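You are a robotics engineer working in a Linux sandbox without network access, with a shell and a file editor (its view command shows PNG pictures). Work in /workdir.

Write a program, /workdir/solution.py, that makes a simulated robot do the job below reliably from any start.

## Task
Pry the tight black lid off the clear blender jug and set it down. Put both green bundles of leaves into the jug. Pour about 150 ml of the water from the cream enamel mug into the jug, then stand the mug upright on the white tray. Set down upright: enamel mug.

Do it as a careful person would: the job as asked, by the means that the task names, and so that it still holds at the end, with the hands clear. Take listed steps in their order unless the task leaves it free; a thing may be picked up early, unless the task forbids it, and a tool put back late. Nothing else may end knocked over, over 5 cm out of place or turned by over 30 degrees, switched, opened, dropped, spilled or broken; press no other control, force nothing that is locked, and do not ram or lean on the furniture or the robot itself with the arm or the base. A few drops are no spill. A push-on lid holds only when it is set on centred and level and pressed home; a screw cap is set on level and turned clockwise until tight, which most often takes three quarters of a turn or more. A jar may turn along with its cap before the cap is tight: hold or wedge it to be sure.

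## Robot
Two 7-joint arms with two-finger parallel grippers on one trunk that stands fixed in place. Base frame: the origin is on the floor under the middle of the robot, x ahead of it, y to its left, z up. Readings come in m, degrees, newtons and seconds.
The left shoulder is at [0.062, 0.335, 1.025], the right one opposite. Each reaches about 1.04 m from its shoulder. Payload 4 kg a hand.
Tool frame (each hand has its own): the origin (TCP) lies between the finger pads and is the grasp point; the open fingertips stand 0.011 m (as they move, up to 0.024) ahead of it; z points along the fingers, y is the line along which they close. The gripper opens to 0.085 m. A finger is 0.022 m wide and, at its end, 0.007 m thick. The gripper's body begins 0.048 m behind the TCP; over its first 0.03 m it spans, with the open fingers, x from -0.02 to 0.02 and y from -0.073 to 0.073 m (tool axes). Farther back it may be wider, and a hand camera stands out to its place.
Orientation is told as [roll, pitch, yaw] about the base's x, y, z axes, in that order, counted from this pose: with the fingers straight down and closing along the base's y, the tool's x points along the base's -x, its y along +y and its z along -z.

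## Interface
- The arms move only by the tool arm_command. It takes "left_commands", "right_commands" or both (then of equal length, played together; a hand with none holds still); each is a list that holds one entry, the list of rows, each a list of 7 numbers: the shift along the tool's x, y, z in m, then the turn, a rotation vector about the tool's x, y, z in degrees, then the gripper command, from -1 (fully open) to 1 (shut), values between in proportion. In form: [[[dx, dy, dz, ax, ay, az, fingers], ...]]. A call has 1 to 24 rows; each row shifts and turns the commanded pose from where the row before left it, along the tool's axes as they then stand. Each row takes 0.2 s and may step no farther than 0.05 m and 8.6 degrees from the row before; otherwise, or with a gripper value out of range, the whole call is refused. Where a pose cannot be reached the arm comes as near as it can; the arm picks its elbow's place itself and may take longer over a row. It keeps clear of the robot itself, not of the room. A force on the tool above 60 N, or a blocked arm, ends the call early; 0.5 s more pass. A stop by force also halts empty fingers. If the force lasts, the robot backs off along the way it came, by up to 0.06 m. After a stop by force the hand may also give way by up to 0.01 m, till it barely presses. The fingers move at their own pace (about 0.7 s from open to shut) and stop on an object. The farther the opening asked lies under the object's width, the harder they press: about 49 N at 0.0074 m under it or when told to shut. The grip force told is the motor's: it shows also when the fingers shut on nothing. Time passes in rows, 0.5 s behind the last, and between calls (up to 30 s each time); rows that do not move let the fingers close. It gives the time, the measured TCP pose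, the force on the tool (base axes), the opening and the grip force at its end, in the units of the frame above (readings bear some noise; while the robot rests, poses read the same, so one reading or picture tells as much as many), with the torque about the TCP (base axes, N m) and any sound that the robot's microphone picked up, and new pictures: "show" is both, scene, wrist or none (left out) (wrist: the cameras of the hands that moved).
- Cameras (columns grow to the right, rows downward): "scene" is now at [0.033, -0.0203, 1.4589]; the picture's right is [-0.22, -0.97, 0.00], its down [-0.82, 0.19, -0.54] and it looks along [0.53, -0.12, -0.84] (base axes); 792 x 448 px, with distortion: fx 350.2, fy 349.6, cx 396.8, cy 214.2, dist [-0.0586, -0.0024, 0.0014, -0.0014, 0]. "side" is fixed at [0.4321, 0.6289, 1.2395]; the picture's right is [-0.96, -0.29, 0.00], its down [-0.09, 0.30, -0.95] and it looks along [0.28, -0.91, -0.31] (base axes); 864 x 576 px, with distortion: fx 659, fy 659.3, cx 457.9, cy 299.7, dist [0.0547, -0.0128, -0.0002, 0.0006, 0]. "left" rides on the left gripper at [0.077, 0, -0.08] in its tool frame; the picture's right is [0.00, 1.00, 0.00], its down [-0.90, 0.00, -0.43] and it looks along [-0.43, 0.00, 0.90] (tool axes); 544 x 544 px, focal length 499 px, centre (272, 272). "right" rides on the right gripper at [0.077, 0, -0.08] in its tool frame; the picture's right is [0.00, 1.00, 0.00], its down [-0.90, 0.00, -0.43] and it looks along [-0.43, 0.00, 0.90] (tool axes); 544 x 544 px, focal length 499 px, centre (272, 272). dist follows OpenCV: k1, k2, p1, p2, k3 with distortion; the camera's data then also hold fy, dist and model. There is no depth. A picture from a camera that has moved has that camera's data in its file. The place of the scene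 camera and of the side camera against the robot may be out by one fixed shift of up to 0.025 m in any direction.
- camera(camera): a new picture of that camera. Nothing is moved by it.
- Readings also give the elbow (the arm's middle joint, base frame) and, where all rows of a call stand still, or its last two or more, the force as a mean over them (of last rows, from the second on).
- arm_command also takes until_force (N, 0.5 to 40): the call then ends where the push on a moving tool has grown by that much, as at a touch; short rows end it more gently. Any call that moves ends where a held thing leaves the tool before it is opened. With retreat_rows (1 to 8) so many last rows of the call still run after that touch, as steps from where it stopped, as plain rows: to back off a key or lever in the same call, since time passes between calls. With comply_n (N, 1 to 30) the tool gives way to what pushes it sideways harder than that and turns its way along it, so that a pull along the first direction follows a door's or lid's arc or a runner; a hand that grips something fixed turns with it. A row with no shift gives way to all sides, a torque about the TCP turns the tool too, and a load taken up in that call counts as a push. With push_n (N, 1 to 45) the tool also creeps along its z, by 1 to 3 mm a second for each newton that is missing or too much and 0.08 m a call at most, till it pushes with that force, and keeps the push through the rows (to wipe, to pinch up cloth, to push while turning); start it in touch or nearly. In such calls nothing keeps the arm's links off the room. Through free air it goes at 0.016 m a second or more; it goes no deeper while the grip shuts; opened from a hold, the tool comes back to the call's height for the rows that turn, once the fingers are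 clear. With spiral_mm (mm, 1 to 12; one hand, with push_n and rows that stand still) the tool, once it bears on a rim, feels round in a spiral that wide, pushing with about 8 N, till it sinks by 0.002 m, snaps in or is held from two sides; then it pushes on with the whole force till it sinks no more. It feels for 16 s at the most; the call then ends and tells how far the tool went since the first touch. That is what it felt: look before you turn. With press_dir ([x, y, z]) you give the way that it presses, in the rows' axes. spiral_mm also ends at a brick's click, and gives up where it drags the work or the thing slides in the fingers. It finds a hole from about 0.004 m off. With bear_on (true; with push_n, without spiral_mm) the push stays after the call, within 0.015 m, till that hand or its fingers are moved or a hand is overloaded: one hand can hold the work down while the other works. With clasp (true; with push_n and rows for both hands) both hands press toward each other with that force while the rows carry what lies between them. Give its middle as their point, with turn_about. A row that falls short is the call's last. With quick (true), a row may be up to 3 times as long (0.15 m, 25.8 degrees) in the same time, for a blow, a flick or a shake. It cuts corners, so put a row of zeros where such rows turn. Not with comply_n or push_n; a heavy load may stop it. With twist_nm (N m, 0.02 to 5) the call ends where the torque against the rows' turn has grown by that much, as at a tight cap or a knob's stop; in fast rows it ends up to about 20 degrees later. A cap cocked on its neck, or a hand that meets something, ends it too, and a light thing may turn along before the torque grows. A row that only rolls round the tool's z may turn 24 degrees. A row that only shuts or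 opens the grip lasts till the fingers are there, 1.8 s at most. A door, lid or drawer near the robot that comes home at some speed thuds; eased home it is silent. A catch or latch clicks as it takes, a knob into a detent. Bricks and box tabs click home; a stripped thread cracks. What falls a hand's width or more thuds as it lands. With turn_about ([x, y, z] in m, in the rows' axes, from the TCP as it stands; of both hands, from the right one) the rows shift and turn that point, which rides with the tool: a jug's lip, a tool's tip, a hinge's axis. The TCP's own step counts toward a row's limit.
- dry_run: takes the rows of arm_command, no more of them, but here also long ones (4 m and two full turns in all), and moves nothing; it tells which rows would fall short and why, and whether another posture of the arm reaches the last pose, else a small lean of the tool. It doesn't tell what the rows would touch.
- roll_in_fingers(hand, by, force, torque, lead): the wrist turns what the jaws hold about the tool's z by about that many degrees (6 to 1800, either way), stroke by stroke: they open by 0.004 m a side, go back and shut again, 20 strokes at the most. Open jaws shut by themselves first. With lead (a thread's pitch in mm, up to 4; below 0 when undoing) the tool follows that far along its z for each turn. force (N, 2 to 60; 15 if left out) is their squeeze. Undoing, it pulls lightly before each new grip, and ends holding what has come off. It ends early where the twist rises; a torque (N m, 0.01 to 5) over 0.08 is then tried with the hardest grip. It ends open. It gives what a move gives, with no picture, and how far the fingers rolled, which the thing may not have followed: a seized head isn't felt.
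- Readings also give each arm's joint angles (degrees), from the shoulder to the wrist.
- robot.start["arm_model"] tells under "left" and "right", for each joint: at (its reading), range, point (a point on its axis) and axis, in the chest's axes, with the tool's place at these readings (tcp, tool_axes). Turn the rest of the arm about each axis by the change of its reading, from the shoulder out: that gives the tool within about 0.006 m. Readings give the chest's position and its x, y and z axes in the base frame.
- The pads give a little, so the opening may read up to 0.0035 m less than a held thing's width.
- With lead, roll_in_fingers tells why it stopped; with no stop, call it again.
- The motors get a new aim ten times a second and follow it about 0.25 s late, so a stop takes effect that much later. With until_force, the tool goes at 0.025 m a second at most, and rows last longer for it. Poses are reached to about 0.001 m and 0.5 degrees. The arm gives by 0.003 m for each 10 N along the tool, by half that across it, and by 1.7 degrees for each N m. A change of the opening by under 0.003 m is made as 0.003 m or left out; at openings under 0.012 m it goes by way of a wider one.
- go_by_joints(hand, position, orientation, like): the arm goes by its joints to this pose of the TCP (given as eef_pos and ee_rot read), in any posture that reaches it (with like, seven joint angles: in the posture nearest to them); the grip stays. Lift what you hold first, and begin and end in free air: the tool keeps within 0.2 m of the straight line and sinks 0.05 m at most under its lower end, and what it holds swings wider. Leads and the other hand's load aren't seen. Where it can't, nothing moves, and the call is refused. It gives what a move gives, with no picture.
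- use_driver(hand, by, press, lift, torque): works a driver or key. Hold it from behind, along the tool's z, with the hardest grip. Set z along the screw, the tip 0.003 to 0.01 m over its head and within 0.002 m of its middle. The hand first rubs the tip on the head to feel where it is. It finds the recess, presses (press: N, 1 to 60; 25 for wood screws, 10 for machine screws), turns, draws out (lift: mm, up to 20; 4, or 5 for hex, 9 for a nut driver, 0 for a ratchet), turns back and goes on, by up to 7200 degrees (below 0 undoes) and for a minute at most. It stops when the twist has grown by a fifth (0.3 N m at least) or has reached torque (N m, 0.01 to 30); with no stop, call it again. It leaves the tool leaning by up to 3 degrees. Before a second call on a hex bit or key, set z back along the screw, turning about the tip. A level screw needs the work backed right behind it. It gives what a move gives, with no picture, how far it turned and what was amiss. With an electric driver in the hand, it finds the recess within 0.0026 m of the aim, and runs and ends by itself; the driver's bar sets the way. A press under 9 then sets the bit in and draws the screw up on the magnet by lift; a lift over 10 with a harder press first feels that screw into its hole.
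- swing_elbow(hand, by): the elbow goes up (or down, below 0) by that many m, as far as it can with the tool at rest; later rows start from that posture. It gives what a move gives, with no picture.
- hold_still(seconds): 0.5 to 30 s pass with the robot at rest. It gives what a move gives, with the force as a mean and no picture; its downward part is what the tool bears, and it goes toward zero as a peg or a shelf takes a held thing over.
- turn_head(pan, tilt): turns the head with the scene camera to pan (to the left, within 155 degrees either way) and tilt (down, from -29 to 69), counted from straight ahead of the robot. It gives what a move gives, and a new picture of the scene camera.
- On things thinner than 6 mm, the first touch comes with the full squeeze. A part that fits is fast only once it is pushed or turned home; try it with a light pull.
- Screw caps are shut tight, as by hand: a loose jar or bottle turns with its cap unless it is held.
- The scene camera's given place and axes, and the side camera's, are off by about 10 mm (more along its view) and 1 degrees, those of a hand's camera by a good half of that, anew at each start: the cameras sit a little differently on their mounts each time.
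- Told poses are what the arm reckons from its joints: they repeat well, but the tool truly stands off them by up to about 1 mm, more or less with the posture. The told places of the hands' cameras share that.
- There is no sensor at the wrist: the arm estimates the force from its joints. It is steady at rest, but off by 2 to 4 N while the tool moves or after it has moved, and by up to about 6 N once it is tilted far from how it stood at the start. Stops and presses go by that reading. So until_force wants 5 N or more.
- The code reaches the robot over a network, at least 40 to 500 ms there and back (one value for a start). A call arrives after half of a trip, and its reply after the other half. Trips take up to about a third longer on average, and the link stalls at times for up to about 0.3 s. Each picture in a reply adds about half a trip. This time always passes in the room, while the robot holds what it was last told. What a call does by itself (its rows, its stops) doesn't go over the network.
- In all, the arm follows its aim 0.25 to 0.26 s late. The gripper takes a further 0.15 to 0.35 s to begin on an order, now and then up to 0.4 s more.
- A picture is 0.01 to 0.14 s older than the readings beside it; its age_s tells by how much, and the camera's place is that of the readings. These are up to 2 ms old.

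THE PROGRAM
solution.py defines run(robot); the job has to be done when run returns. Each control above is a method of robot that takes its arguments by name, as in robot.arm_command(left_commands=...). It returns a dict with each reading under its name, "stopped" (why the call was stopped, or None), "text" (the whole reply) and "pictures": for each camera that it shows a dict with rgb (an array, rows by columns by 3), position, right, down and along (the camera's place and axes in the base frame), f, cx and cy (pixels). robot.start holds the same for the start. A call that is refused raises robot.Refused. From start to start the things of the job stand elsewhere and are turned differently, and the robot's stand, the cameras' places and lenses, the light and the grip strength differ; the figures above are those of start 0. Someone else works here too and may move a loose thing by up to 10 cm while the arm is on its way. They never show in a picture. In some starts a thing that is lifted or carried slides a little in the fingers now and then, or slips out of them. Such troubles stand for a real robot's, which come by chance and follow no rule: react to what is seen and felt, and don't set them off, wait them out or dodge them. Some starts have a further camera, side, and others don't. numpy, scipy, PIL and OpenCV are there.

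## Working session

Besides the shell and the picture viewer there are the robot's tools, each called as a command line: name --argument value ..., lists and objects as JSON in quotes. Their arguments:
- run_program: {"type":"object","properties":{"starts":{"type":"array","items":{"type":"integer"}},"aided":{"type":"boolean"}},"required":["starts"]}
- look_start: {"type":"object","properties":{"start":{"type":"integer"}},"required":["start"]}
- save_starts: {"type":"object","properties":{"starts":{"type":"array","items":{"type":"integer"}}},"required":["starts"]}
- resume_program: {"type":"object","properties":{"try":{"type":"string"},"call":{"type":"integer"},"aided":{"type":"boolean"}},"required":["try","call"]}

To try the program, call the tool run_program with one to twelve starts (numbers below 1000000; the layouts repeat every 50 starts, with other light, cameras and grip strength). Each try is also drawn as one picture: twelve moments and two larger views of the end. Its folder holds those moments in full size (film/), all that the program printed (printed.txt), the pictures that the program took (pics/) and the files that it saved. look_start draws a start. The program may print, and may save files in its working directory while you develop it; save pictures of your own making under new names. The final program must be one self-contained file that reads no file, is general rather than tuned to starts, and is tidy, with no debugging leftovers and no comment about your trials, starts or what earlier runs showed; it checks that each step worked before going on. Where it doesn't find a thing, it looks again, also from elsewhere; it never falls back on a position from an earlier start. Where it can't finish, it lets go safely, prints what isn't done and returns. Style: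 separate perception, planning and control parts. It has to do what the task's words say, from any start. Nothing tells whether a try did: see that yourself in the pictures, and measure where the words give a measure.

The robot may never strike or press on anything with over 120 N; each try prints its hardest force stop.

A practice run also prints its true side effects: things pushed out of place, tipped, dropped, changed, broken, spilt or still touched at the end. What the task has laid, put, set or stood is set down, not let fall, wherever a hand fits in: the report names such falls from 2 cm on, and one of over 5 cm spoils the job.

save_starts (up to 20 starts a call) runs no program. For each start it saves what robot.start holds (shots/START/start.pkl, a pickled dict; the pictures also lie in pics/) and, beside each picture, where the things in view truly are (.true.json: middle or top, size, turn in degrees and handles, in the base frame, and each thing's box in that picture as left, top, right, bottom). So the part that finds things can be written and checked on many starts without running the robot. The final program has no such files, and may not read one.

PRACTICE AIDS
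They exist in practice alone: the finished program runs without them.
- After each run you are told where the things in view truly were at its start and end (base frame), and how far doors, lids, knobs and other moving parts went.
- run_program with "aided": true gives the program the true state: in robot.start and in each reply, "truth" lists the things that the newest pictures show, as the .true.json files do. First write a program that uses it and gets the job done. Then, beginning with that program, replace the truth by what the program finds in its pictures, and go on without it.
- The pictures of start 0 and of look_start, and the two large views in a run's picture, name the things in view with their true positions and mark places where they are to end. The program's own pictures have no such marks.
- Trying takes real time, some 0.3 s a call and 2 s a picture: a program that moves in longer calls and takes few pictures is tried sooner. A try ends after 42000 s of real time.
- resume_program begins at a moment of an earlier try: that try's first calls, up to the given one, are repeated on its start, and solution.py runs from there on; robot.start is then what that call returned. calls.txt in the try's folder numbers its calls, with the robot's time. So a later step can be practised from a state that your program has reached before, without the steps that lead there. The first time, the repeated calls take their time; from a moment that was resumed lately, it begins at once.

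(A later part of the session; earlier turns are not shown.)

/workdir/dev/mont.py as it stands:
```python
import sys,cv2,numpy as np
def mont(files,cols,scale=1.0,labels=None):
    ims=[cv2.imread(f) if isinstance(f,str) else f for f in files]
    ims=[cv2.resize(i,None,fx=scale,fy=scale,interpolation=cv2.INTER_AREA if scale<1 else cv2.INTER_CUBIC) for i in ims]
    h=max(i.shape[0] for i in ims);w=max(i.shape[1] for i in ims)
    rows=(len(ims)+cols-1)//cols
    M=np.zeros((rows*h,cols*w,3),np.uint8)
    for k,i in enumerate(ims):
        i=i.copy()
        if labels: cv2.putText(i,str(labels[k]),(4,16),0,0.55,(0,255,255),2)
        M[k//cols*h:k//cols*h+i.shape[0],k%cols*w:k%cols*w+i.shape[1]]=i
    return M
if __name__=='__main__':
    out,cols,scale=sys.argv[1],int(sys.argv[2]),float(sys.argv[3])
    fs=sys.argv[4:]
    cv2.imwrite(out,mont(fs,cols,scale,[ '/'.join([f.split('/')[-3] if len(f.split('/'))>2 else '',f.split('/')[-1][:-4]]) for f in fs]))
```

View /workdir/dev/m1.jpg

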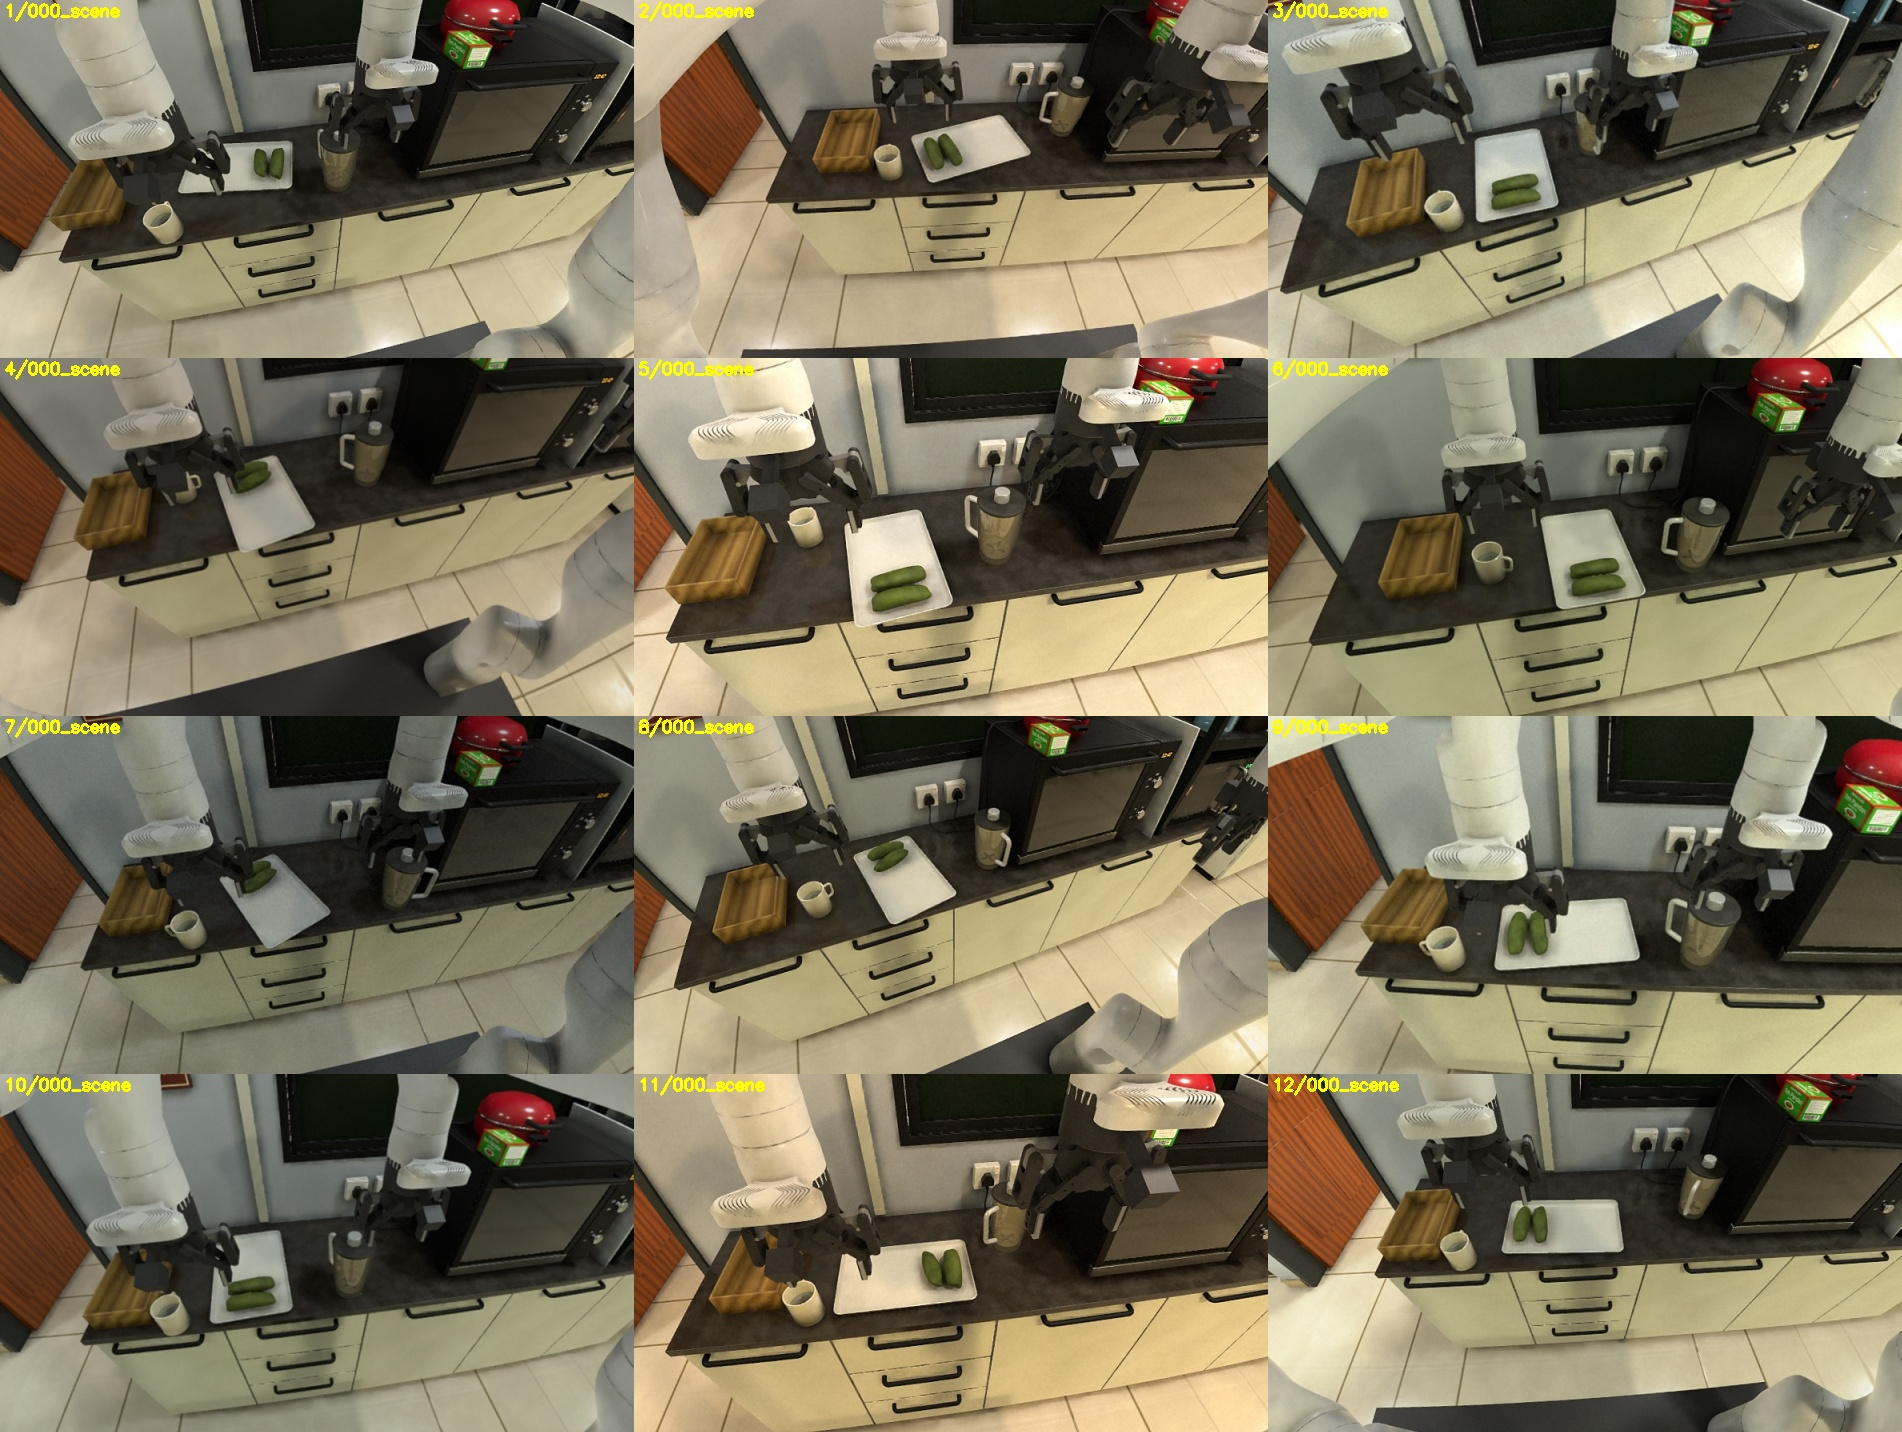

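View /workdir/dev/m2.jpg

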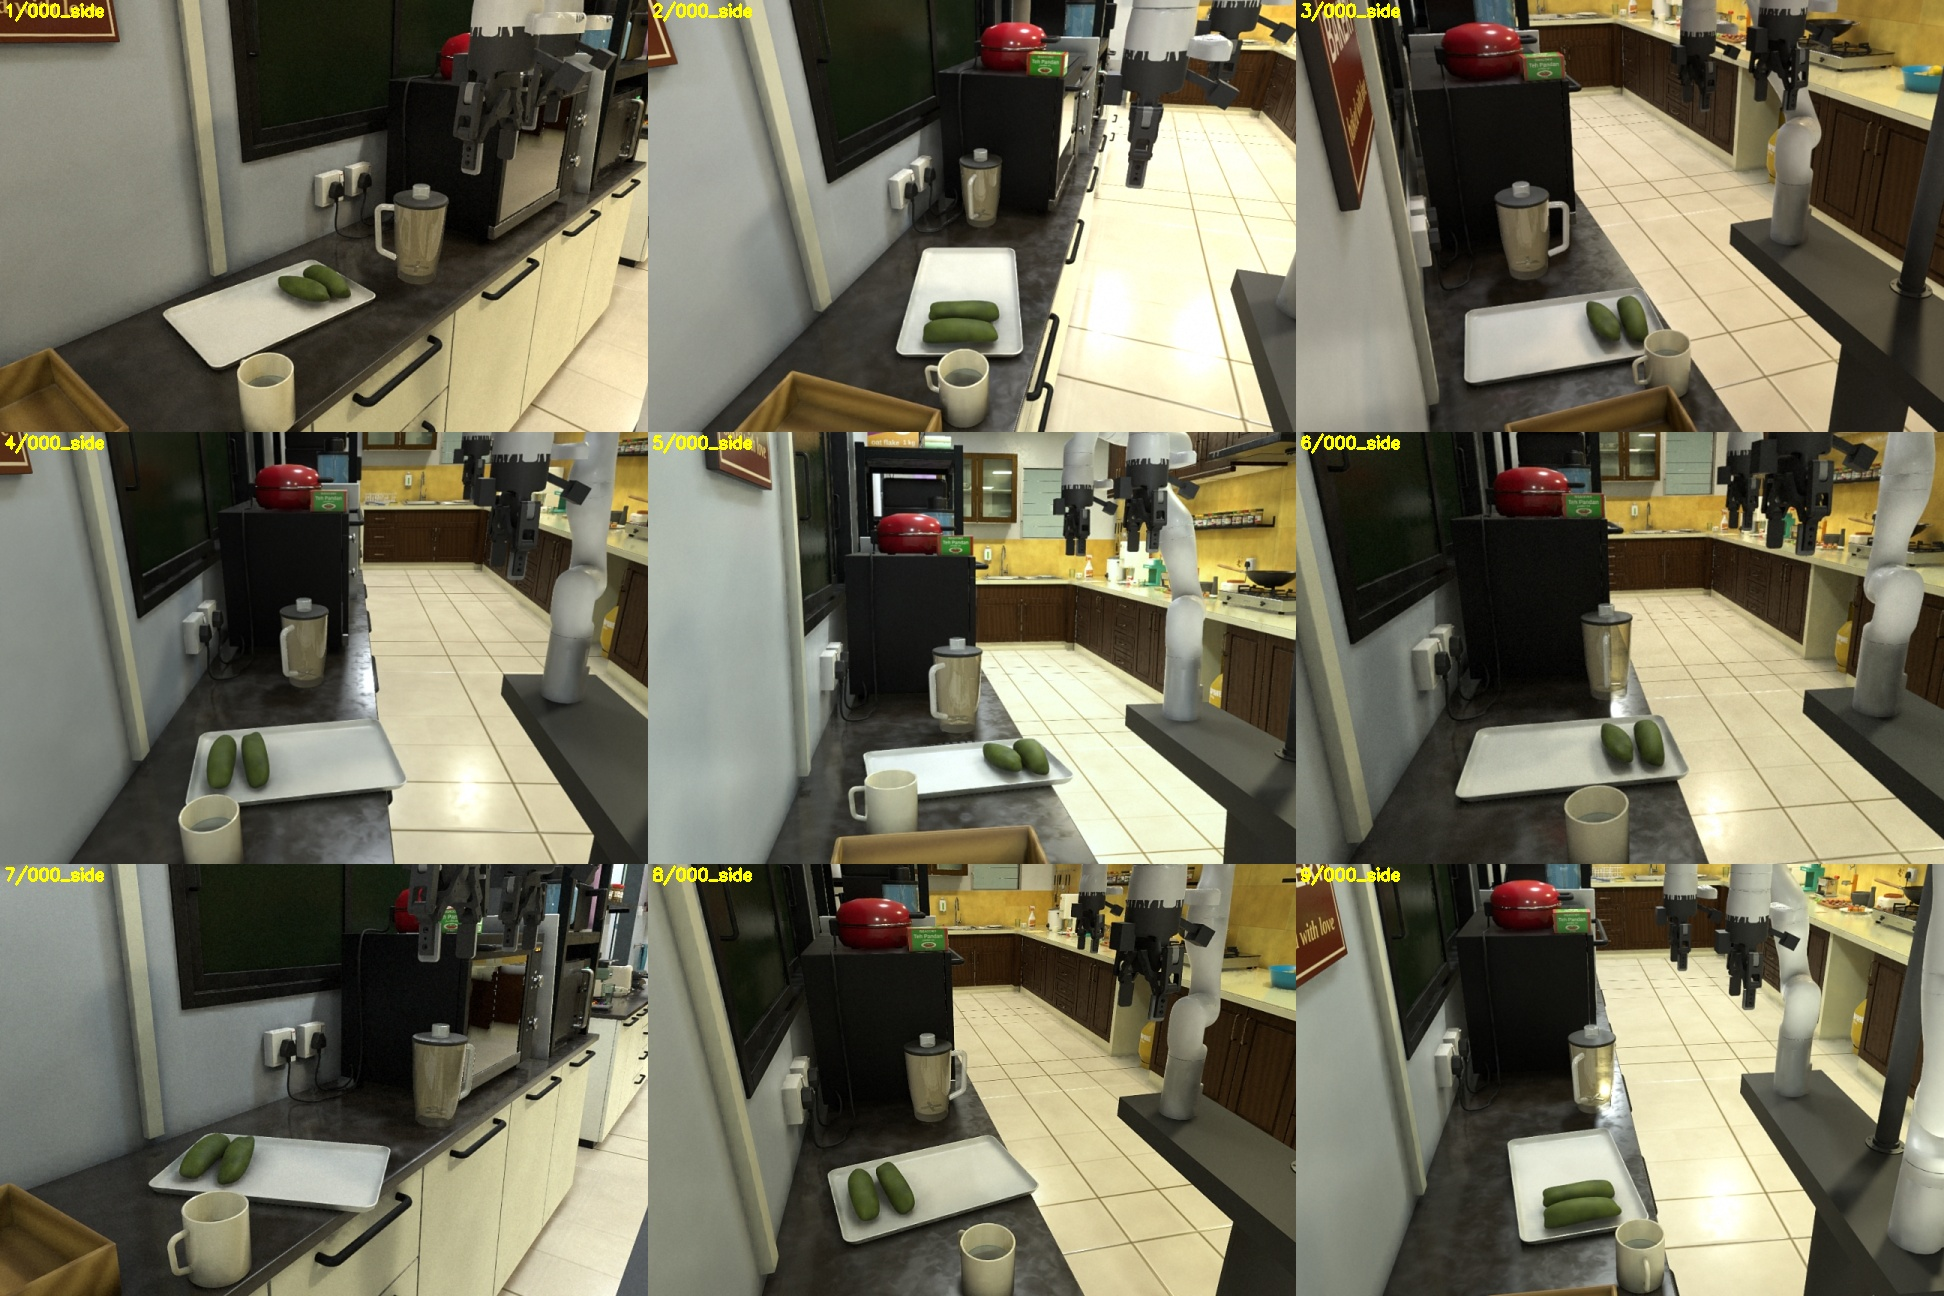

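```bash
cd /workdir; cat > dev/crop.py <<'E'
import sys,cv2,json,numpy as np
sys.path.insert(0,'dev')
from mont import mont
name,cam=sys.argv[1],sys.argv[2]
ims=[];L=[]
for n in sys.argv[3:]:
    T=json.load(open(f'shots/{n}/pics/000_{cam}.true.json'))['things']
    im=cv2.imread(f'shots/{n}/pics/000_{cam}.png')
    for t in T:
        if name in t['name'] and 'box' in t:
            l,u,r,b=t['box'];cx,cy=(l+r)//2,(u+b)//2;h=int(max(r-l,b-u)*0.75)
            c=cv2.getRectSubPix(im,(2*h,2*h),(cx,cy))
            ims.append(cv2.resize(c,(600,600),interpolation=cv2.INTER_CUBIC));L.append(n)
cv2.imwrite('dev/c.jpg',mont(ims,3,1,L))
E
python3 dev/crop.py jug side 1 3 5 7 8 10
```

```text
(no output)
```

View /workdir/dev/c.jpg

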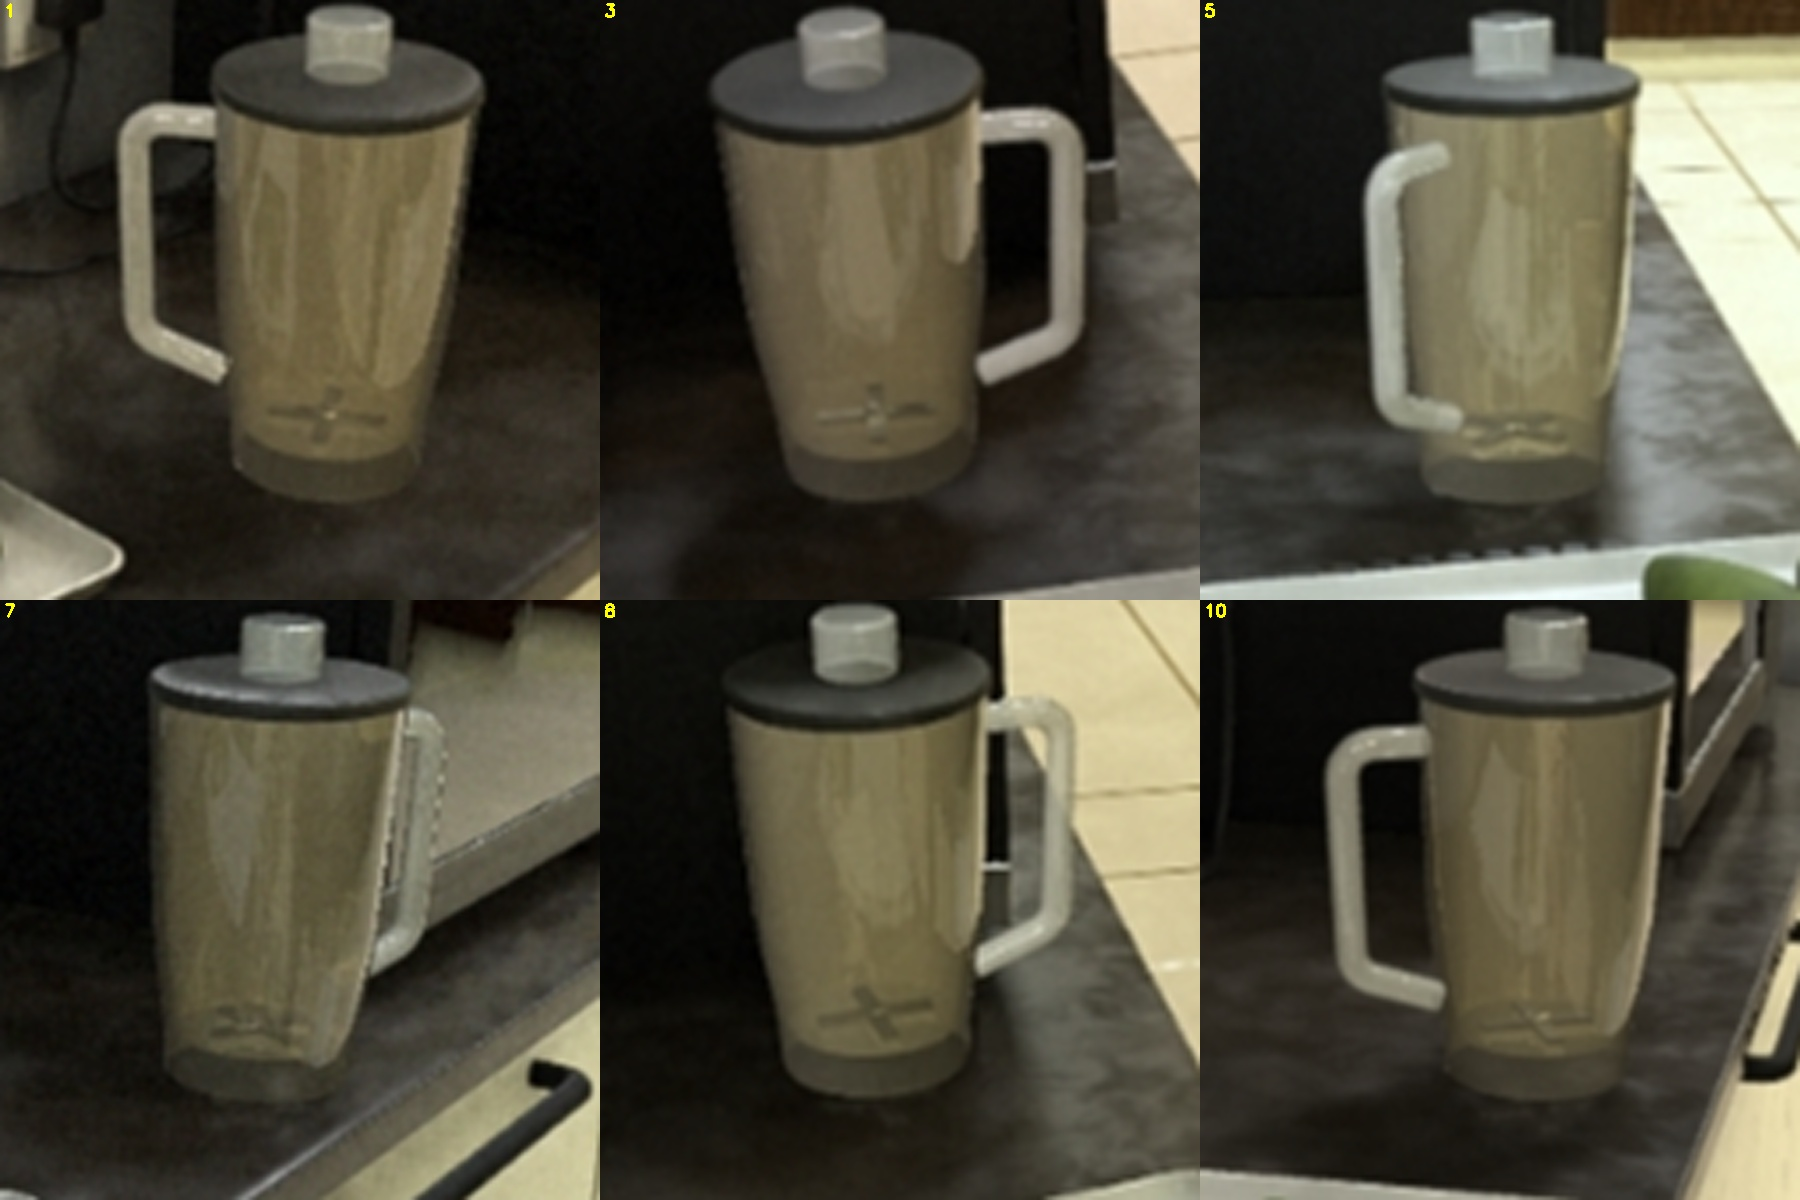

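```bash
cd /workdir; cat > dev/xlib.py <<'E'
import numpy as np, json, time, os
from scipy.spatial.transform import Rotation as Rot
R0=np.diag([-1.,1,-1])
def rpy2R(r): return Rot.from_euler('xyz',r,degrees=True).as_matrix()@R0
def R2rpy(R): return Rot.from_matrix(R@R0).as_euler('xyz',degrees=True)
def rot(axis,deg):
    a=np.array(axis,float); return Rot.from_rotvec(a/np.linalg.norm(a)*np.radians(deg)).as_matrix()
def toolR(z,y):
    z=np.array(z,float);z/=np.linalg.norm(z);y=np.array(y,float);y-=z*(y@z);y/=np.linalg.norm(y)
    return np.column_stack([np.cross(y,z),y,z])
class X:
    def __init__(s,robot):
        s.r=robot;s.last=robot.start;s.g={'left':-1,'right':-1};s.truth=robot.start.get('truth')
        for h in s.g:
            if s.last[h+'_grip_force']>5: s.g[h]=1
    def pose(s,h): return np.array(s.last[h+'_eef_pos']),rpy2R(s.last[h+'_ee_rot'])
    def upd(s,o,tag=''):
        if 'left_eef_pos' in o: s.last=o
        if o.get('truth'): s.truth=o['truth']
        return o
    def rep(s,h,tag=''):
        o=s.last
        print(f"[{tag}] t={o['time_s']} {h} p={o[h+'_eef_pos']} r={o[h+'_ee_rot']} F={o[h+'_ft_force']} T={o[h+'_ft_torque']} gap={o[h+'_finger_gap']} gf={o[h+'_grip_force']} q={o[h+'_joint angles']} stop={o['stopped']}")
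    def thing(s,n,k=0):
        T=s.truth['things'] if isinstance(s.truth,dict) else s.truth
        return [t for t in T if n in t['name']][k]
    def rows(s,p0,Ra,p1,Rb,g,step=0.03,ang=7):
        rv=Rot.from_matrix(Ra.T@Rb).as_rotvec()
        n=max(1,int(np.ceil(max(np.linalg.norm(p1-p0)/step,np.degrees(np.linalg.norm(rv))/ang))))
        out=[];R=Ra
        for i in range(n):
            out.append(list(R.T@(p1-p0)/n)+list(np.degrees(rv/n))+[g]);R=R@Rot.from_rotvec(rv/n).as_matrix()
        return [[float(v) for v in r] for r in out]
    def move(s,h,p=None,R=None,g=None,step=0.03,ang=7,show=None,**kw):
        p0,Ra=s.pose(h)
        p=p0 if p is None else np.array(p,float);R=Ra if R is None else R
        if g is not None: s.g[h]=g
        rows=s.rows(p0,Ra,p,R,s.g[h],step,ang)
        for i in range(0,len(rows),24):
            a=dict(kw)
            if show and i+24>=len(rows): a['show']=show
            o=s.upd(s.r.arm_command(**{h+'_commands':[rows[i:i+24]]},**a))
            if o['stopped']: break
        return o
    def shift(s,h,d,**kw): return s.move(h,s.pose(h)[0]+np.array(d),**kw)
    def grip(s,h,gap,**kw):
        s.g[h]=float(np.clip(1-2*gap/0.085,-1,1))
        return s.upd(s.r.arm_command(**{h+'_commands':[[[0,0,0,0,0,0,s.g[h]]]]},**kw))
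    def cam(s,c): return s.upd(s.r.camera(camera=c))
    def joints(s,h,p,R,like=None):
        a={} if like is None else {'like':[float(v) for v in like]}
        return s.upd(s.r.go_by_joints(hand=h,position=[float(v) for v in p],orientation=[float(v) for v in R2rpy(R)],**a))
E
cat > dev/e1.py <<'E'
def run(robot):
    x=X(robot)
    print(os.getcwd(), type(x.truth), x.truth)
    lid=np.array(x.thing('lid')['centre']); mug=np.array(x.thing('cup')['centre'])
    o=x.move('right',[lid[0],lid[1],1.15],R0,show='wrist');x.rep('right','above');print(o['text']);print(o.keys())
    o=robot.dry_run(right_commands=[[[-0.5,0,0,0,0,0,-1]]]);print(o)
    x.move('right',[lid[0],lid[1],1.05],R0,show='wrist');x.rep('right','above')
    x.move('right',[lid[0],lid[1],0.982],R0,show='wrist',step=0.015);x.rep('right','at')
    o=x.cam('side');print(o['text'],o.keys())
    x.grip('right',0.0);x.rep('right','grip')
    x.cam('side');x.cam('right')
    for i in range(8):
        o=x.shift('right',[0,0,0.003]);x.rep('right','lift');
    o=x.upd(robot.hold_still(seconds=2));print(o['text'])
    x.cam('side');print(x.truth)
    for i in range(8):
        o=x.shift('right',[0,0,-0.003]);x.rep('right','down');
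    x.grip('right',0.085);x.rep('right','open')
    x.shift('right',[0,0,0.15]);x.rep('right','up')
    x.move('left',[mug[0],mug[1],1.0],R0,show='wrist');x.rep('left','mug')
    x.move('left',[mug[0]+0.03,mug[1],0.92],R0,show='wrist');x.rep('left','mug')
    x.cam('side');print(x.truth)
    for g in (0.06,0.04,0.02,0):
        x.grip('left',g,show='wrist');x.rep('left','g')
    x.cam('side')
E
cat dev/xlib.py dev/e1.py > solution.py
```

```text
(no output)
```

run_program --starts '[1]' --aided true

```text
start 1: the program ran to its end; ended at 39 s after 36 calls; force stops 0; side effects: none; picture: runs/003_start1/film.png
truly, at the start (base frame, m): blender jug middle [0.684, -0.199, 0.853], turned 26.0 degrees; pandan bundle middle [0.779, -0.018, 0.787], turned -8.0 degrees; pandan bundle middle [0.79, 0.041, 0.783], turned 0.0 degrees; enamel cup middle [0.579, 0.324, 0.805], turned -5.0 degrees; draining tray top [0.798, 0.118, 0.764], turned -8.0 degrees; blender lid middle [0.663, -0.209, 0.963], turned 26.0 degrees; pandan tea box middle [0.655, -0.515, 1.197], turned 0.0 degrees; blender rotor middle [0.663, -0.209, 0.783], turned to 0.0 degrees (shut 0.0, open 360.0)
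truly, at the end (base frame, m): blender jug middle [0.684, -0.199, 0.853], turned 26.0 degrees; pandan bundle middle [0.779, -0.018, 0.787], turned -8.0 degrees; pandan bundle middle [0.79, 0.041, 0.783], turned 0.0 degrees; enamel cup middle [0.579, 0.324, 0.805], turned -5.0 degrees; draining tray top [0.798, 0.118, 0.764], turned -8.0 degrees; blender lid middle [0.663, -0.209, 0.963], turned 26.0 degrees; pandan tea box middle [0.655, -0.515, 1.197], turned 0.0 degrees; draining tray middle [0.798, 0.118, 0.768], turned -8.0 degrees; wooden tray middle [0.76, 0.586, 0.795], turned 0.0 degrees; blender rotor middle [0.663, -0.209, 0.783], turned to 0.0 degrees (shut 0.0, open 360.0); waffle maker cord middle [0.898, -0.419, 0.942]; waffle maker socket switch middle [0.97, -0.281, 0.926], turned to -7.0 degrees (shut -7.0, open 7.0); waffle maker plug middle [0.968, -0.25, 0.901], turned -90.0 degrees; oven plug middle [0.968, -0.37, 0.901], turned -90.0 degrees; oven socket switch middle [0.97, -0.401, 0.926], turned to 7.0 degrees (shut -7.0, open 7.0); waffle maker middle [0.775, -0.63, 1.204], turned -90.0 degrees
truly, parts that move: blender rotor turns from 0 (shut) to 360 (open) degrees: 0 at the start, 0 to 0 on the way, 0 at the end; waffle maker socket switch turns from -7 (shut) to 7 (open) degrees: -7 at the start, -7 to -7 on the way, -7 at the end; oven socket switch turns from -7 (shut) to 7 (open) degrees: 7 at the start, 7 to 7 on the way, 7 at the end
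, 'centre': [0.663, -0.209, 0.963], 'size': [0.122, 0.122, 0.036], 'yaw': 26.0, 'tilt': 0, 'foot_top_z': [0.945, 0.981]}, {'name': 'pandan tea box', 'centre': [0.655, -0.515, 1.197], 'size': [0.1, 0.06, 0.055], 'yaw': 0.0, 'tilt': 1, 'foot_top_z': [1.169, 1.225]}, {'name': 'draining tray', 'centre': [0.798, 0.118, 0.768], 'size': [0.24, 0.38, 0.016], 'yaw': -8.0, 'tilt': 0, 'foot_top_z': [0.76, 0.776]}, {'name': 'blender rotor', 'centre': [0.663, -0.209, 0.783], 'moves': 'turns', 'axis': [0.0, 0.0, 1.0], 'pivot': [0.663, -0.209, 0.783], 'now': 0.0, 'shut_open': [0.0, 360.0]}, {'name': 'wooden tray', 'centre': [0.76, 0.586, 0.795], 'size': [0.26, 0.18, 0.07], 'yaw': 0.0, 'tilt': 0, 'foot_top_z': [0.76, 0.83]}, {'name': 'waffle maker cord', 'centre': [0.898, -0.419, 0.942], 'corners': [[0.958, -0.248, 0.789], [0.885, -0.599, 1.209], [0.885, -0.599, 1.209], [0.96, -0.247, 0.804]], 'top_z': 1.209}, {'name': 'waffle maker socket switch', 'centre': [0.97, -0.281, 0.926], 'handles': [[0.965, -0.281, 0.919]], 'moves': 'turns', 'axis': [0.0, -1.0, 0.0], 'pivot': [0.97, -0.281, 0.926], 'now': -7.0, 'shut_open': [-7.0, 7.0]}, {'name': 'waffle maker plug', 'centre': [0.968, -0.25, 0.901], 'size': [0.042, 0.042, 0.041], 'yaw': -90.0, 'tilt': 90, 'foot_top_z': [0.88, 0.922]}, {'name': 'oven plug', 'centre': [0.968, -0.37, 0.901], 'size': [0.042, 0.042, 0.041], 'yaw': -90.0, 'tilt': 90, 'foot_top_z': [0.88, 0.922]}, {'name': 'oven socket switch', 'centre': [0.97, -0.401, 0.926], 'handles': [[0.967, -0.401, 0.918]], 'moves': 'turns', 'axis': [0.0, -1.0, 0.0], 'pivot': [0.97, -0.401, 0.926], 'now': 7.0, 'shut_open': [-7.0, 7.0]}, {'name': 'waffle maker', 'centre': [0.775, -0.63, 1.204], 'size': [0.196, 0.24, 0.07], 'yaw': -90.0, 'tilt': 0, 'foot_top_z': [1.169, 1.239]}]
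[g] t=35.0 left p=[0.6088, 0.3247, 0.9202] r=[0.1, -0.1, 0.2] F=[-0.1, -1.0, -0.5] T=[0.06, -0.33, 0.05] gap=0.0605 gf=0.1 q=[-9.9, 39.9, -19.2, 74.8, 13.3, 67.4, 169.6] stop=None
[g] t=36.3 left p=[0.6088, 0.3247, 0.9202] r=[0.1, -0.1, 0.2] F=[-0.2, -0.9, -0.5] T=[0.05, -0.35, 0.05] gap=0.0403 gf=0.1 q=[-9.9, 39.9, -19.2, 74.8, 13.3, 67.4, 169.6] stop=None
[g] t=37.6 left p=[0.6087, 0.3247, 0.9202] r=[0.1, 0.0, 0.2] F=[-0.2, -0.9, -0.5] T=[0.04, -0.34, 0.05] gap=0.0205 gf=0.1 q=[-9.9, 39.9, -19.2, 74.8, 13.3, 67.4, 169.6] stop=None
[g] t=39.0 left p=[0.6087, 0.3247, 0.9202] r=[0.1, 0.0, 0.2] F=[-0.1, -0.9, -0.4] T=[0.06, -0.33, 0.04] gap=0.0 gf=32.0 q=[-9.9, 39.9, -19.2, 74.8, 13.3, 67.4, 169.6] stop=None
```

```bash
cd /workdir; ls -R runs/003_start1; cut -c1-420 runs/003_start1/printed.txt; cat runs/003_start1/calls.txt | head
```

```text
runs/003_start1:
calls.txt
film
film.png
pics
printed.txt
solution.py

runs/003_start1/film:
00_0s.png
01_5s.png
02_5s.png
03_11s.png
04_17s.png
05_22s.png
06_22s.png
07_27s.png
08_34s.png
09_39s.png
10_39s.png
11_39s.png

runs/003_start1/pics:
000_left.json
000_left.png
000_right.json
000_right.png
000_scene.json
000_scene.png
000_side.json
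000_side.png
001_right.json
001_right.png
003_right.json
003_right.png
005_right.json
005_right.png
006_side.json
006_side.png
008_side.json
008_side.png
009_right.json
009_right.png
021_side.json
021_side.png
034_left.json
034_left.png
035_left.json
035_left.png
037_side.json
037_side.png
038_left.json
038_left.png
039_left.json
039_left.png
040_left.json
040_left.png
041_left.json
041_left.png
043_side.json
043_side.png
/workdir/runs/003_start1 <class 'list'> [{'name': 'blender jug', 'centre': [0.684, -0.199, 0.853], 'size': [0.165, 0.112, 0.185], 'yaw': 26.0, 'tilt': 0, 'foot_top_z': [0.76, 0.945]}, {'name': 'pandan bundle', 'centre': [0.779, -0.018, 0.787], 'size': [0.15, 0.05, 0.05], 'yaw': -8.0, 'tilt': 17, 'foot_top_z': [0.754, 0.82]}, {'name': 'pandan bundle', 'centre': [0.79, 0.041, 0.783], 'size': [0.15, 0.05, 0.05], 'yaw': 
[above] t=3.7 right p=[0.6343, -0.2066, 1.1488] r=[0.2, -0.3, 0.0] F=[0.2, 1.9, 0.6] T=[-0.15, -0.03, -0.07] gap=0.0851 gf=0.1 q=[12.0, 46.9, 0.3, 15.4, -0.4, 117.4, 168.1] stop=None
time_s: 3.7
left_eef_pos: [0.3582, 0.1145, 1.1555]
left_ee_rot: [0.1, 0.0, -0.2]
left_ft_force: [0.1, -0.5, -0.2]
left_ft_torque: [0.03, -0.01, 0.04]
left_finger_gap: 0.0851
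left_grip_force: 0.0
left_joint angles: [34.6, 7.5, -1.3, 78.3, 0.3, 94.3, 144.3]
left_elbow: [0.108, 0.303, 1.4419]
right_eef_pos: [0.6343, -0.2066, 1.1488]
right_ee_rot: [0.2, -0.3, 0.0]
right_ft_force: [0.2, 1.9, 0.6]
right_ft_torque: [-0.15, -0.03, -0.07]
right_finger_gap: 0.0851
right_grip_force: 0.1
right_joint angles: [12.0, 46.9, 0.3, 15.4, -0.4, 117.4, 168.1]
right_elbow: [0.3619, -0.2709, 1.312]
right hand out of reach, approached as far as the arm can: row 9 (row 9: joint 6 at its end (1 is at the shoulder); short by 0.029 m and 0.0 degrees)
right joints allow a turn about the tool's z of: [350.0, -10.0]
chest position: [-0.0001, -0.0, 1.0246]
chest axes: [[1.0, 0.0, 0.0], [0.0, 1.0, 0.0], [0.0, 0.0, 1.0]]
head pan, tilt: [-10.8, 45.6]
dict_keys(['stopped', 'text', 'time_s', 'left_eef_pos', 'left_ee_rot', 'left_ft_force', 'left_ft_torque', 'left_finger_gap', 'left_grip_force', 'left_joint angles', 'left_elbow', 'right_eef_pos', 'right_ee_rot', 'right_ft_force', 'right_ft_torque', 'right_finger_gap', 'right_grip_force', 'right_joint angles', 'right_elbow', 'right hand out of reach, approached as far as the arm can', "right joints allow a turn about 
{'stopped': None, 'text': 'right hand would fall short: row 1 (row 1: joint 6 at its end (1 is at the shoulder); short by 0.497 m and 0.0 degrees; no clear posture reaches the last pose from here)', 'right hand would fall short': 'row 1 (row 1: joint 6 at its end (1 is at the shoulder); short by 0.497 m and 0.0 degrees; no clear posture reaches the last pose from here)', 'truth': [{'name': 'blender jug', 'centre': [0
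[above] t=5.3 right p=[0.6628, -0.21, 1.0507] r=[0.1, -0.1, 0.0] F=[-0.7, 2.0, 2.2] T=[0.05, -0.02, 0.1] gap=0.0851 gf=0.0 q=[10.8, 46.0, -0.8, 36.0, 0.6, 97.8, 168.7] stop=None
[at] t=7.2 right p=[0.6633, -0.2091, 0.9826] r=[-0.3, 0.0, 0.0] F=[0.2, 2.5, 1.1] T=[-0.25, -0.15, 0.03] gap=0.0851 gf=0.0 q=[10.8, 46.0, -1.5, 48.7, 1.4, 85.4, 168.1] stop=None
taken dict_keys(['stopped', 'text', 'taken', 'truth', 'pictures'])
[grip] t=9.5 right p=[0.6631, -0.2094, 0.9826] r=[-0.2, -0.1, 0.0] F=[-0.2, 2.7, 2.1] T=[-0.39, -0.15, 0.04] gap=0.0381 gf=43.4 q=[10.7, 45.8, -1.6, 49.0, 1.3, 85.2, 168.1] stop=None
[lift] t=10.8 right p=[0.6632, -0.208, 0.9829] r=[-0.4, 0.0, 0.0] F=[0.2, 2.1, -3.4] T=[-0.34, -0.19, 0.02] gap=0.0381 gf=43.7 q=[10.9, 45.9, -1.5, 48.7, 1.5, 85.4, 167.9] stop=None
[lift] t=11.6 right p=[0.6629, -0.2082, 0.9859] r=[-0.2, 0.0, 0.0] F=[-0.4, 2.4, -4.5] T=[-0.2, -0.18, 0.04] gap=0.0381 gf=43.6 q=[10.8, 45.9, -1.6, 48.2, 1.4, 86.0, 168.0] stop=None
[lift] t=12.5 right p=[0.6629, -0.2085, 0.991] r=[-0.3, 0.0, 0.0] F=[-0.5, 0.9, -4.8] T=[0.0, -0.13, 0.04] gap=0.0381 gf=42.9 q=[10.8, 45.8, -1.7, 47.5, 1.4, 86.8, 168.0] stop=None
[lift] t=13.3 right p=[0.6629, -0.2083, 0.994] r=[-0.2, 0.0, 0.0] F=[-0.9, 0.9, -4.3] T=[-0.07, -0.14, 0.04] gap=0.0381 gf=43.7 q=[10.8, 45.8, -1.7, 47.0, 1.5, 87.3, 168.0] stop=None
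[lift] t=14.1 right p=[0.6629, -0.2084, 0.9969] r=[-0.3, 0.0, 0.0] F=[-1.2, 1.7, -4.5] T=[-0.21, -0.19, 0.0] gap=0.0381 gf=42.8 q=[10.8, 45.8, -1.7, 46.5, 1.5, 87.8, 168.0] stop=None
[lift] t=15.0 right p=[0.663, -0.2087, 0.9996] r=[-0.3, 0.0, 0.0] F=[-0.2, 3.2, -3.4] T=[-0.42, -0.07, -0.02] gap=0.0381 gf=43.2 q=[10.7, 45.8, -1.7, 46.0, 1.5, 88.3, 168.0] stop=None
[lift] t=15.8 right p=[0.6631, -0.2088, 1.0032] r=[-0.2, 0.0, 0.0] F=[-0.7, 1.5, -3.2] T=[-0.12, -0.17, -0.03] gap=0.0381 gf=43.2 q=[10.7, 45.7, -1.8, 45.4, 1.5, 88.9, 168.0] stop=None
[lift] t=16.6 right p=[0.6631, -0.209, 1.0056] r=[-0.2, 0.0, 0.0] F=[0.7, 2.1, -3.8] T=[-0.2, 0.04, -0.01] gap=0.0381 gf=43.3 q=[10.7, 45.7, -1.8, 45.0, 1.5, 89.4, 168.0] stop=None
time_s: 19.2
left_eef_pos: [0.3583, 0.1144, 1.1556]
left_ee_rot: [0.1, 0.0, -0.2]
left_ft_force: [-0.1, -0.5, 0.0]
left_mean force: [-0.19, -0.53, -0.07]
left_ft_torque: [0.06, -0.01, 0.01]
left_finger_gap: 0.0851
left_grip_force: 0.1
left_joint angles: [34.6, 7.5, -1.3, 78.3, 0.3, 94.3, 144.3]
left_elbow: [0.108, 0.303, 1.4419]
right_eef_pos: [0.6633, -0.2091, 1.006]
right_ee_rot: [-0.3, 0.0, 0.0]
right_ft_force: [0.9, 1.4, -3.5]
right_mean force: [0.85, 1.41, -3.52]
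right_ft_torque: [-0.12, 0.03, -0.03]
right_finger_gap: 0.0381
right_grip_force: 43.7
right_joint angles: [10.7, 45.8, -1.8, 44.8, 1.5, 89.5, 168.0]
right_elbow: [0.3569, -0.2788, 1.3181]
chest position: [0.0, -0.0, 1.0246]
chest axes: [[1.0, 0.0, -0.0001], [0.0, 1.0, 0.0], [0.0001, 0.0, 1.0]]
head pan, tilt: [-10.8, 45.6]
[{'name': 'blender jug', 'centre': [0.684, -0.198, 0.876], 'size': [0.165, 0.112, 0.185], 'yaw': 26.0, 'tilt': 0, 'foot_top_z': [0.783, 0.969]}, {'name': 'pandan bundle', 'centre': [0.779, -0.018, 0.787], 'size': [0.15, 0.05, 0.05], 'yaw': -8.0, 'tilt': 17, 'foot_top_z': [0.754, 0.82]}, {'name': 'pandan bundle', 'centre': [0.79, 0.041, 0.783], 'size': [0.15, 0.05, 0.05], 'yaw': 0.0, 'tilt': 35, 'foot_top_z': [0.74, 0
[down] t=20.2 right p=[0.6633, -0.2091, 1.003] r=[-0.3, 0.0, 0.0] F=[0.5, 2.8, -2.9] T=[-0.35, 0.0, 0.05] gap=0.0381 gf=43.5 q=[10.7, 45.8, -1.8, 45.2, 1.5, 89.1, 168.0] stop=None
[down] t=21.1 right p=[0.6635, -0.2089, 1.0001] r=[-0.3, 0.0, 0.0] F=[0.8, 2.3, -3.4] T=[-0.25, 0.06, 0.13] gap=0.0381 gf=43.3 q=[10.7, 45.9, -1.8, 45.7, 1.6, 88.5, 168.0] stop=None
[down] t=21.9 right p=[0.663, -0.2086, 0.9965] r=[-0.3, 0.0, 0.0] F=[0.4, 3.4, -3.7] T=[-0.47, 0.02, 0.14] gap=0.0381 gf=43.6 q=[10.7, 45.7, -1.9, 46.6, 1.6, 87.7, 167.9] stop=None
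[down] t=22.7 right p=[0.6628, -0.2089, 0.994] r=[-0.3, 0.0, 0.0] F=[-0.7, 1.7, -3.0] T=[-0.24, -0.14, 0.11] gap=0.0381 gf=43.6 q=[10.7, 45.8, -1.9, 46.9, 1.6, 87.4, 167.9] stop=None
[down] t=23.5 right p=[0.6631, -0.209, 0.9909] r=[-0.3, 0.0, 0.0] F=[-0.9, 3.2, -3.0] T=[-0.4, -0.16, 0.07] gap=0.0381 gf=44.1 q=[10.6, 45.8, -2.0, 47.4, 1.7, 86.8, 167.9] stop=None
[down] t=24.4 right p=[0.6631, -0.2089, 0.9878] r=[-0.3, 0.0, 0.0] F=[0.2, 1.5, -3.4] T=[-0.16, -0.06, 0.06] gap=0.0381 gf=43.6 q=[10.6, 45.9, -2.0, 47.9, 1.7, 86.3, 167.9] stop=None
[down] t=25.2 right p=[0.6633, -0.2088, 0.9848] r=[-0.3, 0.0, 0.0] F=[0.2, 2.7, -3.1] T=[-0.29, -0.06, 0.05] gap=0.0381 gf=43.6 q=[10.6, 46.0, -2.0, 48.3, 1.7, 85.8, 167.9] stop=None
[down] t=26.0 right p=[0.6633, -0.2092, 0.9828] r=[-0.3, 0.0, 0.0] F=[0.1, 1.1, -1.5] T=[-0.08, -0.08, 0.02] gap=0.0381 gf=43.5 q=[10.6, 46.0, -2.1, 48.6, 1.7, 85.4, 167.8] stop=None
[open] t=27.4 right p=[0.6628, -0.2089, 0.9821] r=[-0.2, -0.1, 0.0] F=[-1.0, 2.0, 0.9] T=[-0.16, -0.33, 0.01] gap=0.0851 gf=0.1 q=[10.5, 45.9, -2.1, 49.0, 1.8, 85.1, 167.8] stop=None
[up] t=29.2 right p=[0.6633, -0.209, 1.1159] r=[-0.2, -0.2, 0.0] F=[1.1, 0.6, 0.9] T=[-0.13, -0.02, 0.14] gap=0.0851 gf=0.1 q=[11.2, 53.7, -2.1, 7.6, 2.2, 118.6, 168.6] stop=None
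[mug] t=32.3 left p=[0.5793, 0.3243, 0.9995] r=[0.0, 0.1, -0.3] F=[0.2, -0.2, -1.1] T=[-0.1, -0.15, 0.06] gap=0.0851 gf=0.0 q=[-5.3, 31.4, -10.1, 73.1, 5.4, 76.1, 175.6] stop=None
[mug] t=33.5 left p=[0.6094, 0.3239, 0.9205] r=[0.1, 0.0, 0.2] F=[-0.3, -0.9, -0.1] T=[0.13, -0.22, -0.1] gap=0.0851 gf=0.0 q=[-9.8, 40.0, -19.2, 74.5, 13.3, 67.6, 169.5] stop=None
[{'name': 'blender jug', 'centre': [0.684, -0.199, 0.853], 'size': [0.165, 0.112, 0.185], 'yaw': 26.0, 'tilt': 0, 'foot_top_z': [0.76, 0.945]}, {'name': 'pandan bundle', 'centre': [0.779, -0.018, 0.787], 'size': [0.15, 0.05, 0.05], 'yaw': -8.0, 'tilt': 17, 'foot_top_z': [0.754, 0.82]}, {'name': 'pandan bundle', 'centre': [0.79, 0.041, 0.783], 'size': [0.15, 0.05, 0.05], 'yaw': 0.0, 'tilt': 35, 'foot_top_z': [0.74, 0.
[g] t=35.0 left p=[0.6088, 0.3247, 0.9202] r=[0.1, -0.1, 0.2] F=[-0.1, -1.0, -0.5] T=[0.06, -0.33, 0.05] gap=0.0605 gf=0.1 q=[-9.9, 39.9, -19.2, 74.8, 13.3, 67.4, 169.6] stop=None
[g] t=36.3 left p=[0.6088, 0.3247, 0.9202] r=[0.1, -0.1, 0.2] F=[-0.2, -0.9, -0.5] T=[0.05, -0.35, 0.05] gap=0.0403 gf=0.1 q=[-9.9, 39.9, -19.2, 74.8, 13.3, 67.4, 169.6] stop=None
[g] t=37.6 left p=[0.6087, 0.3247, 0.9202] r=[0.1, 0.0, 0.2] F=[-0.2, -0.9, -0.5] T=[0.04, -0.34, 0.05] gap=0.0205 gf=0.1 q=[-9.9, 39.9, -19.2, 74.8, 13.3, 67.4, 169.6] stop=None
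[g] t=39.0 left p=[0.6087, 0.3247, 0.9202] r=[0.1, 0.0, 0.2] F=[-0.1, -0.9, -0.4] T=[0.06, -0.33, 0.04] gap=0.0 gf=32.0 q=[-9.9, 39.9, -19.2, 74.8, 13.3, 67.4, 169.6] stop=None
1 3.7 s arm_command
2 3.9 s dry_run
3 5.3 s arm_command
4 7.2 s arm_command
5 7.3 s camera
6 9.5 s arm_command
7 9.7 s camera
8 9.9 s camera
9 10.8 s arm_command
10 11.6 s arm_command
```

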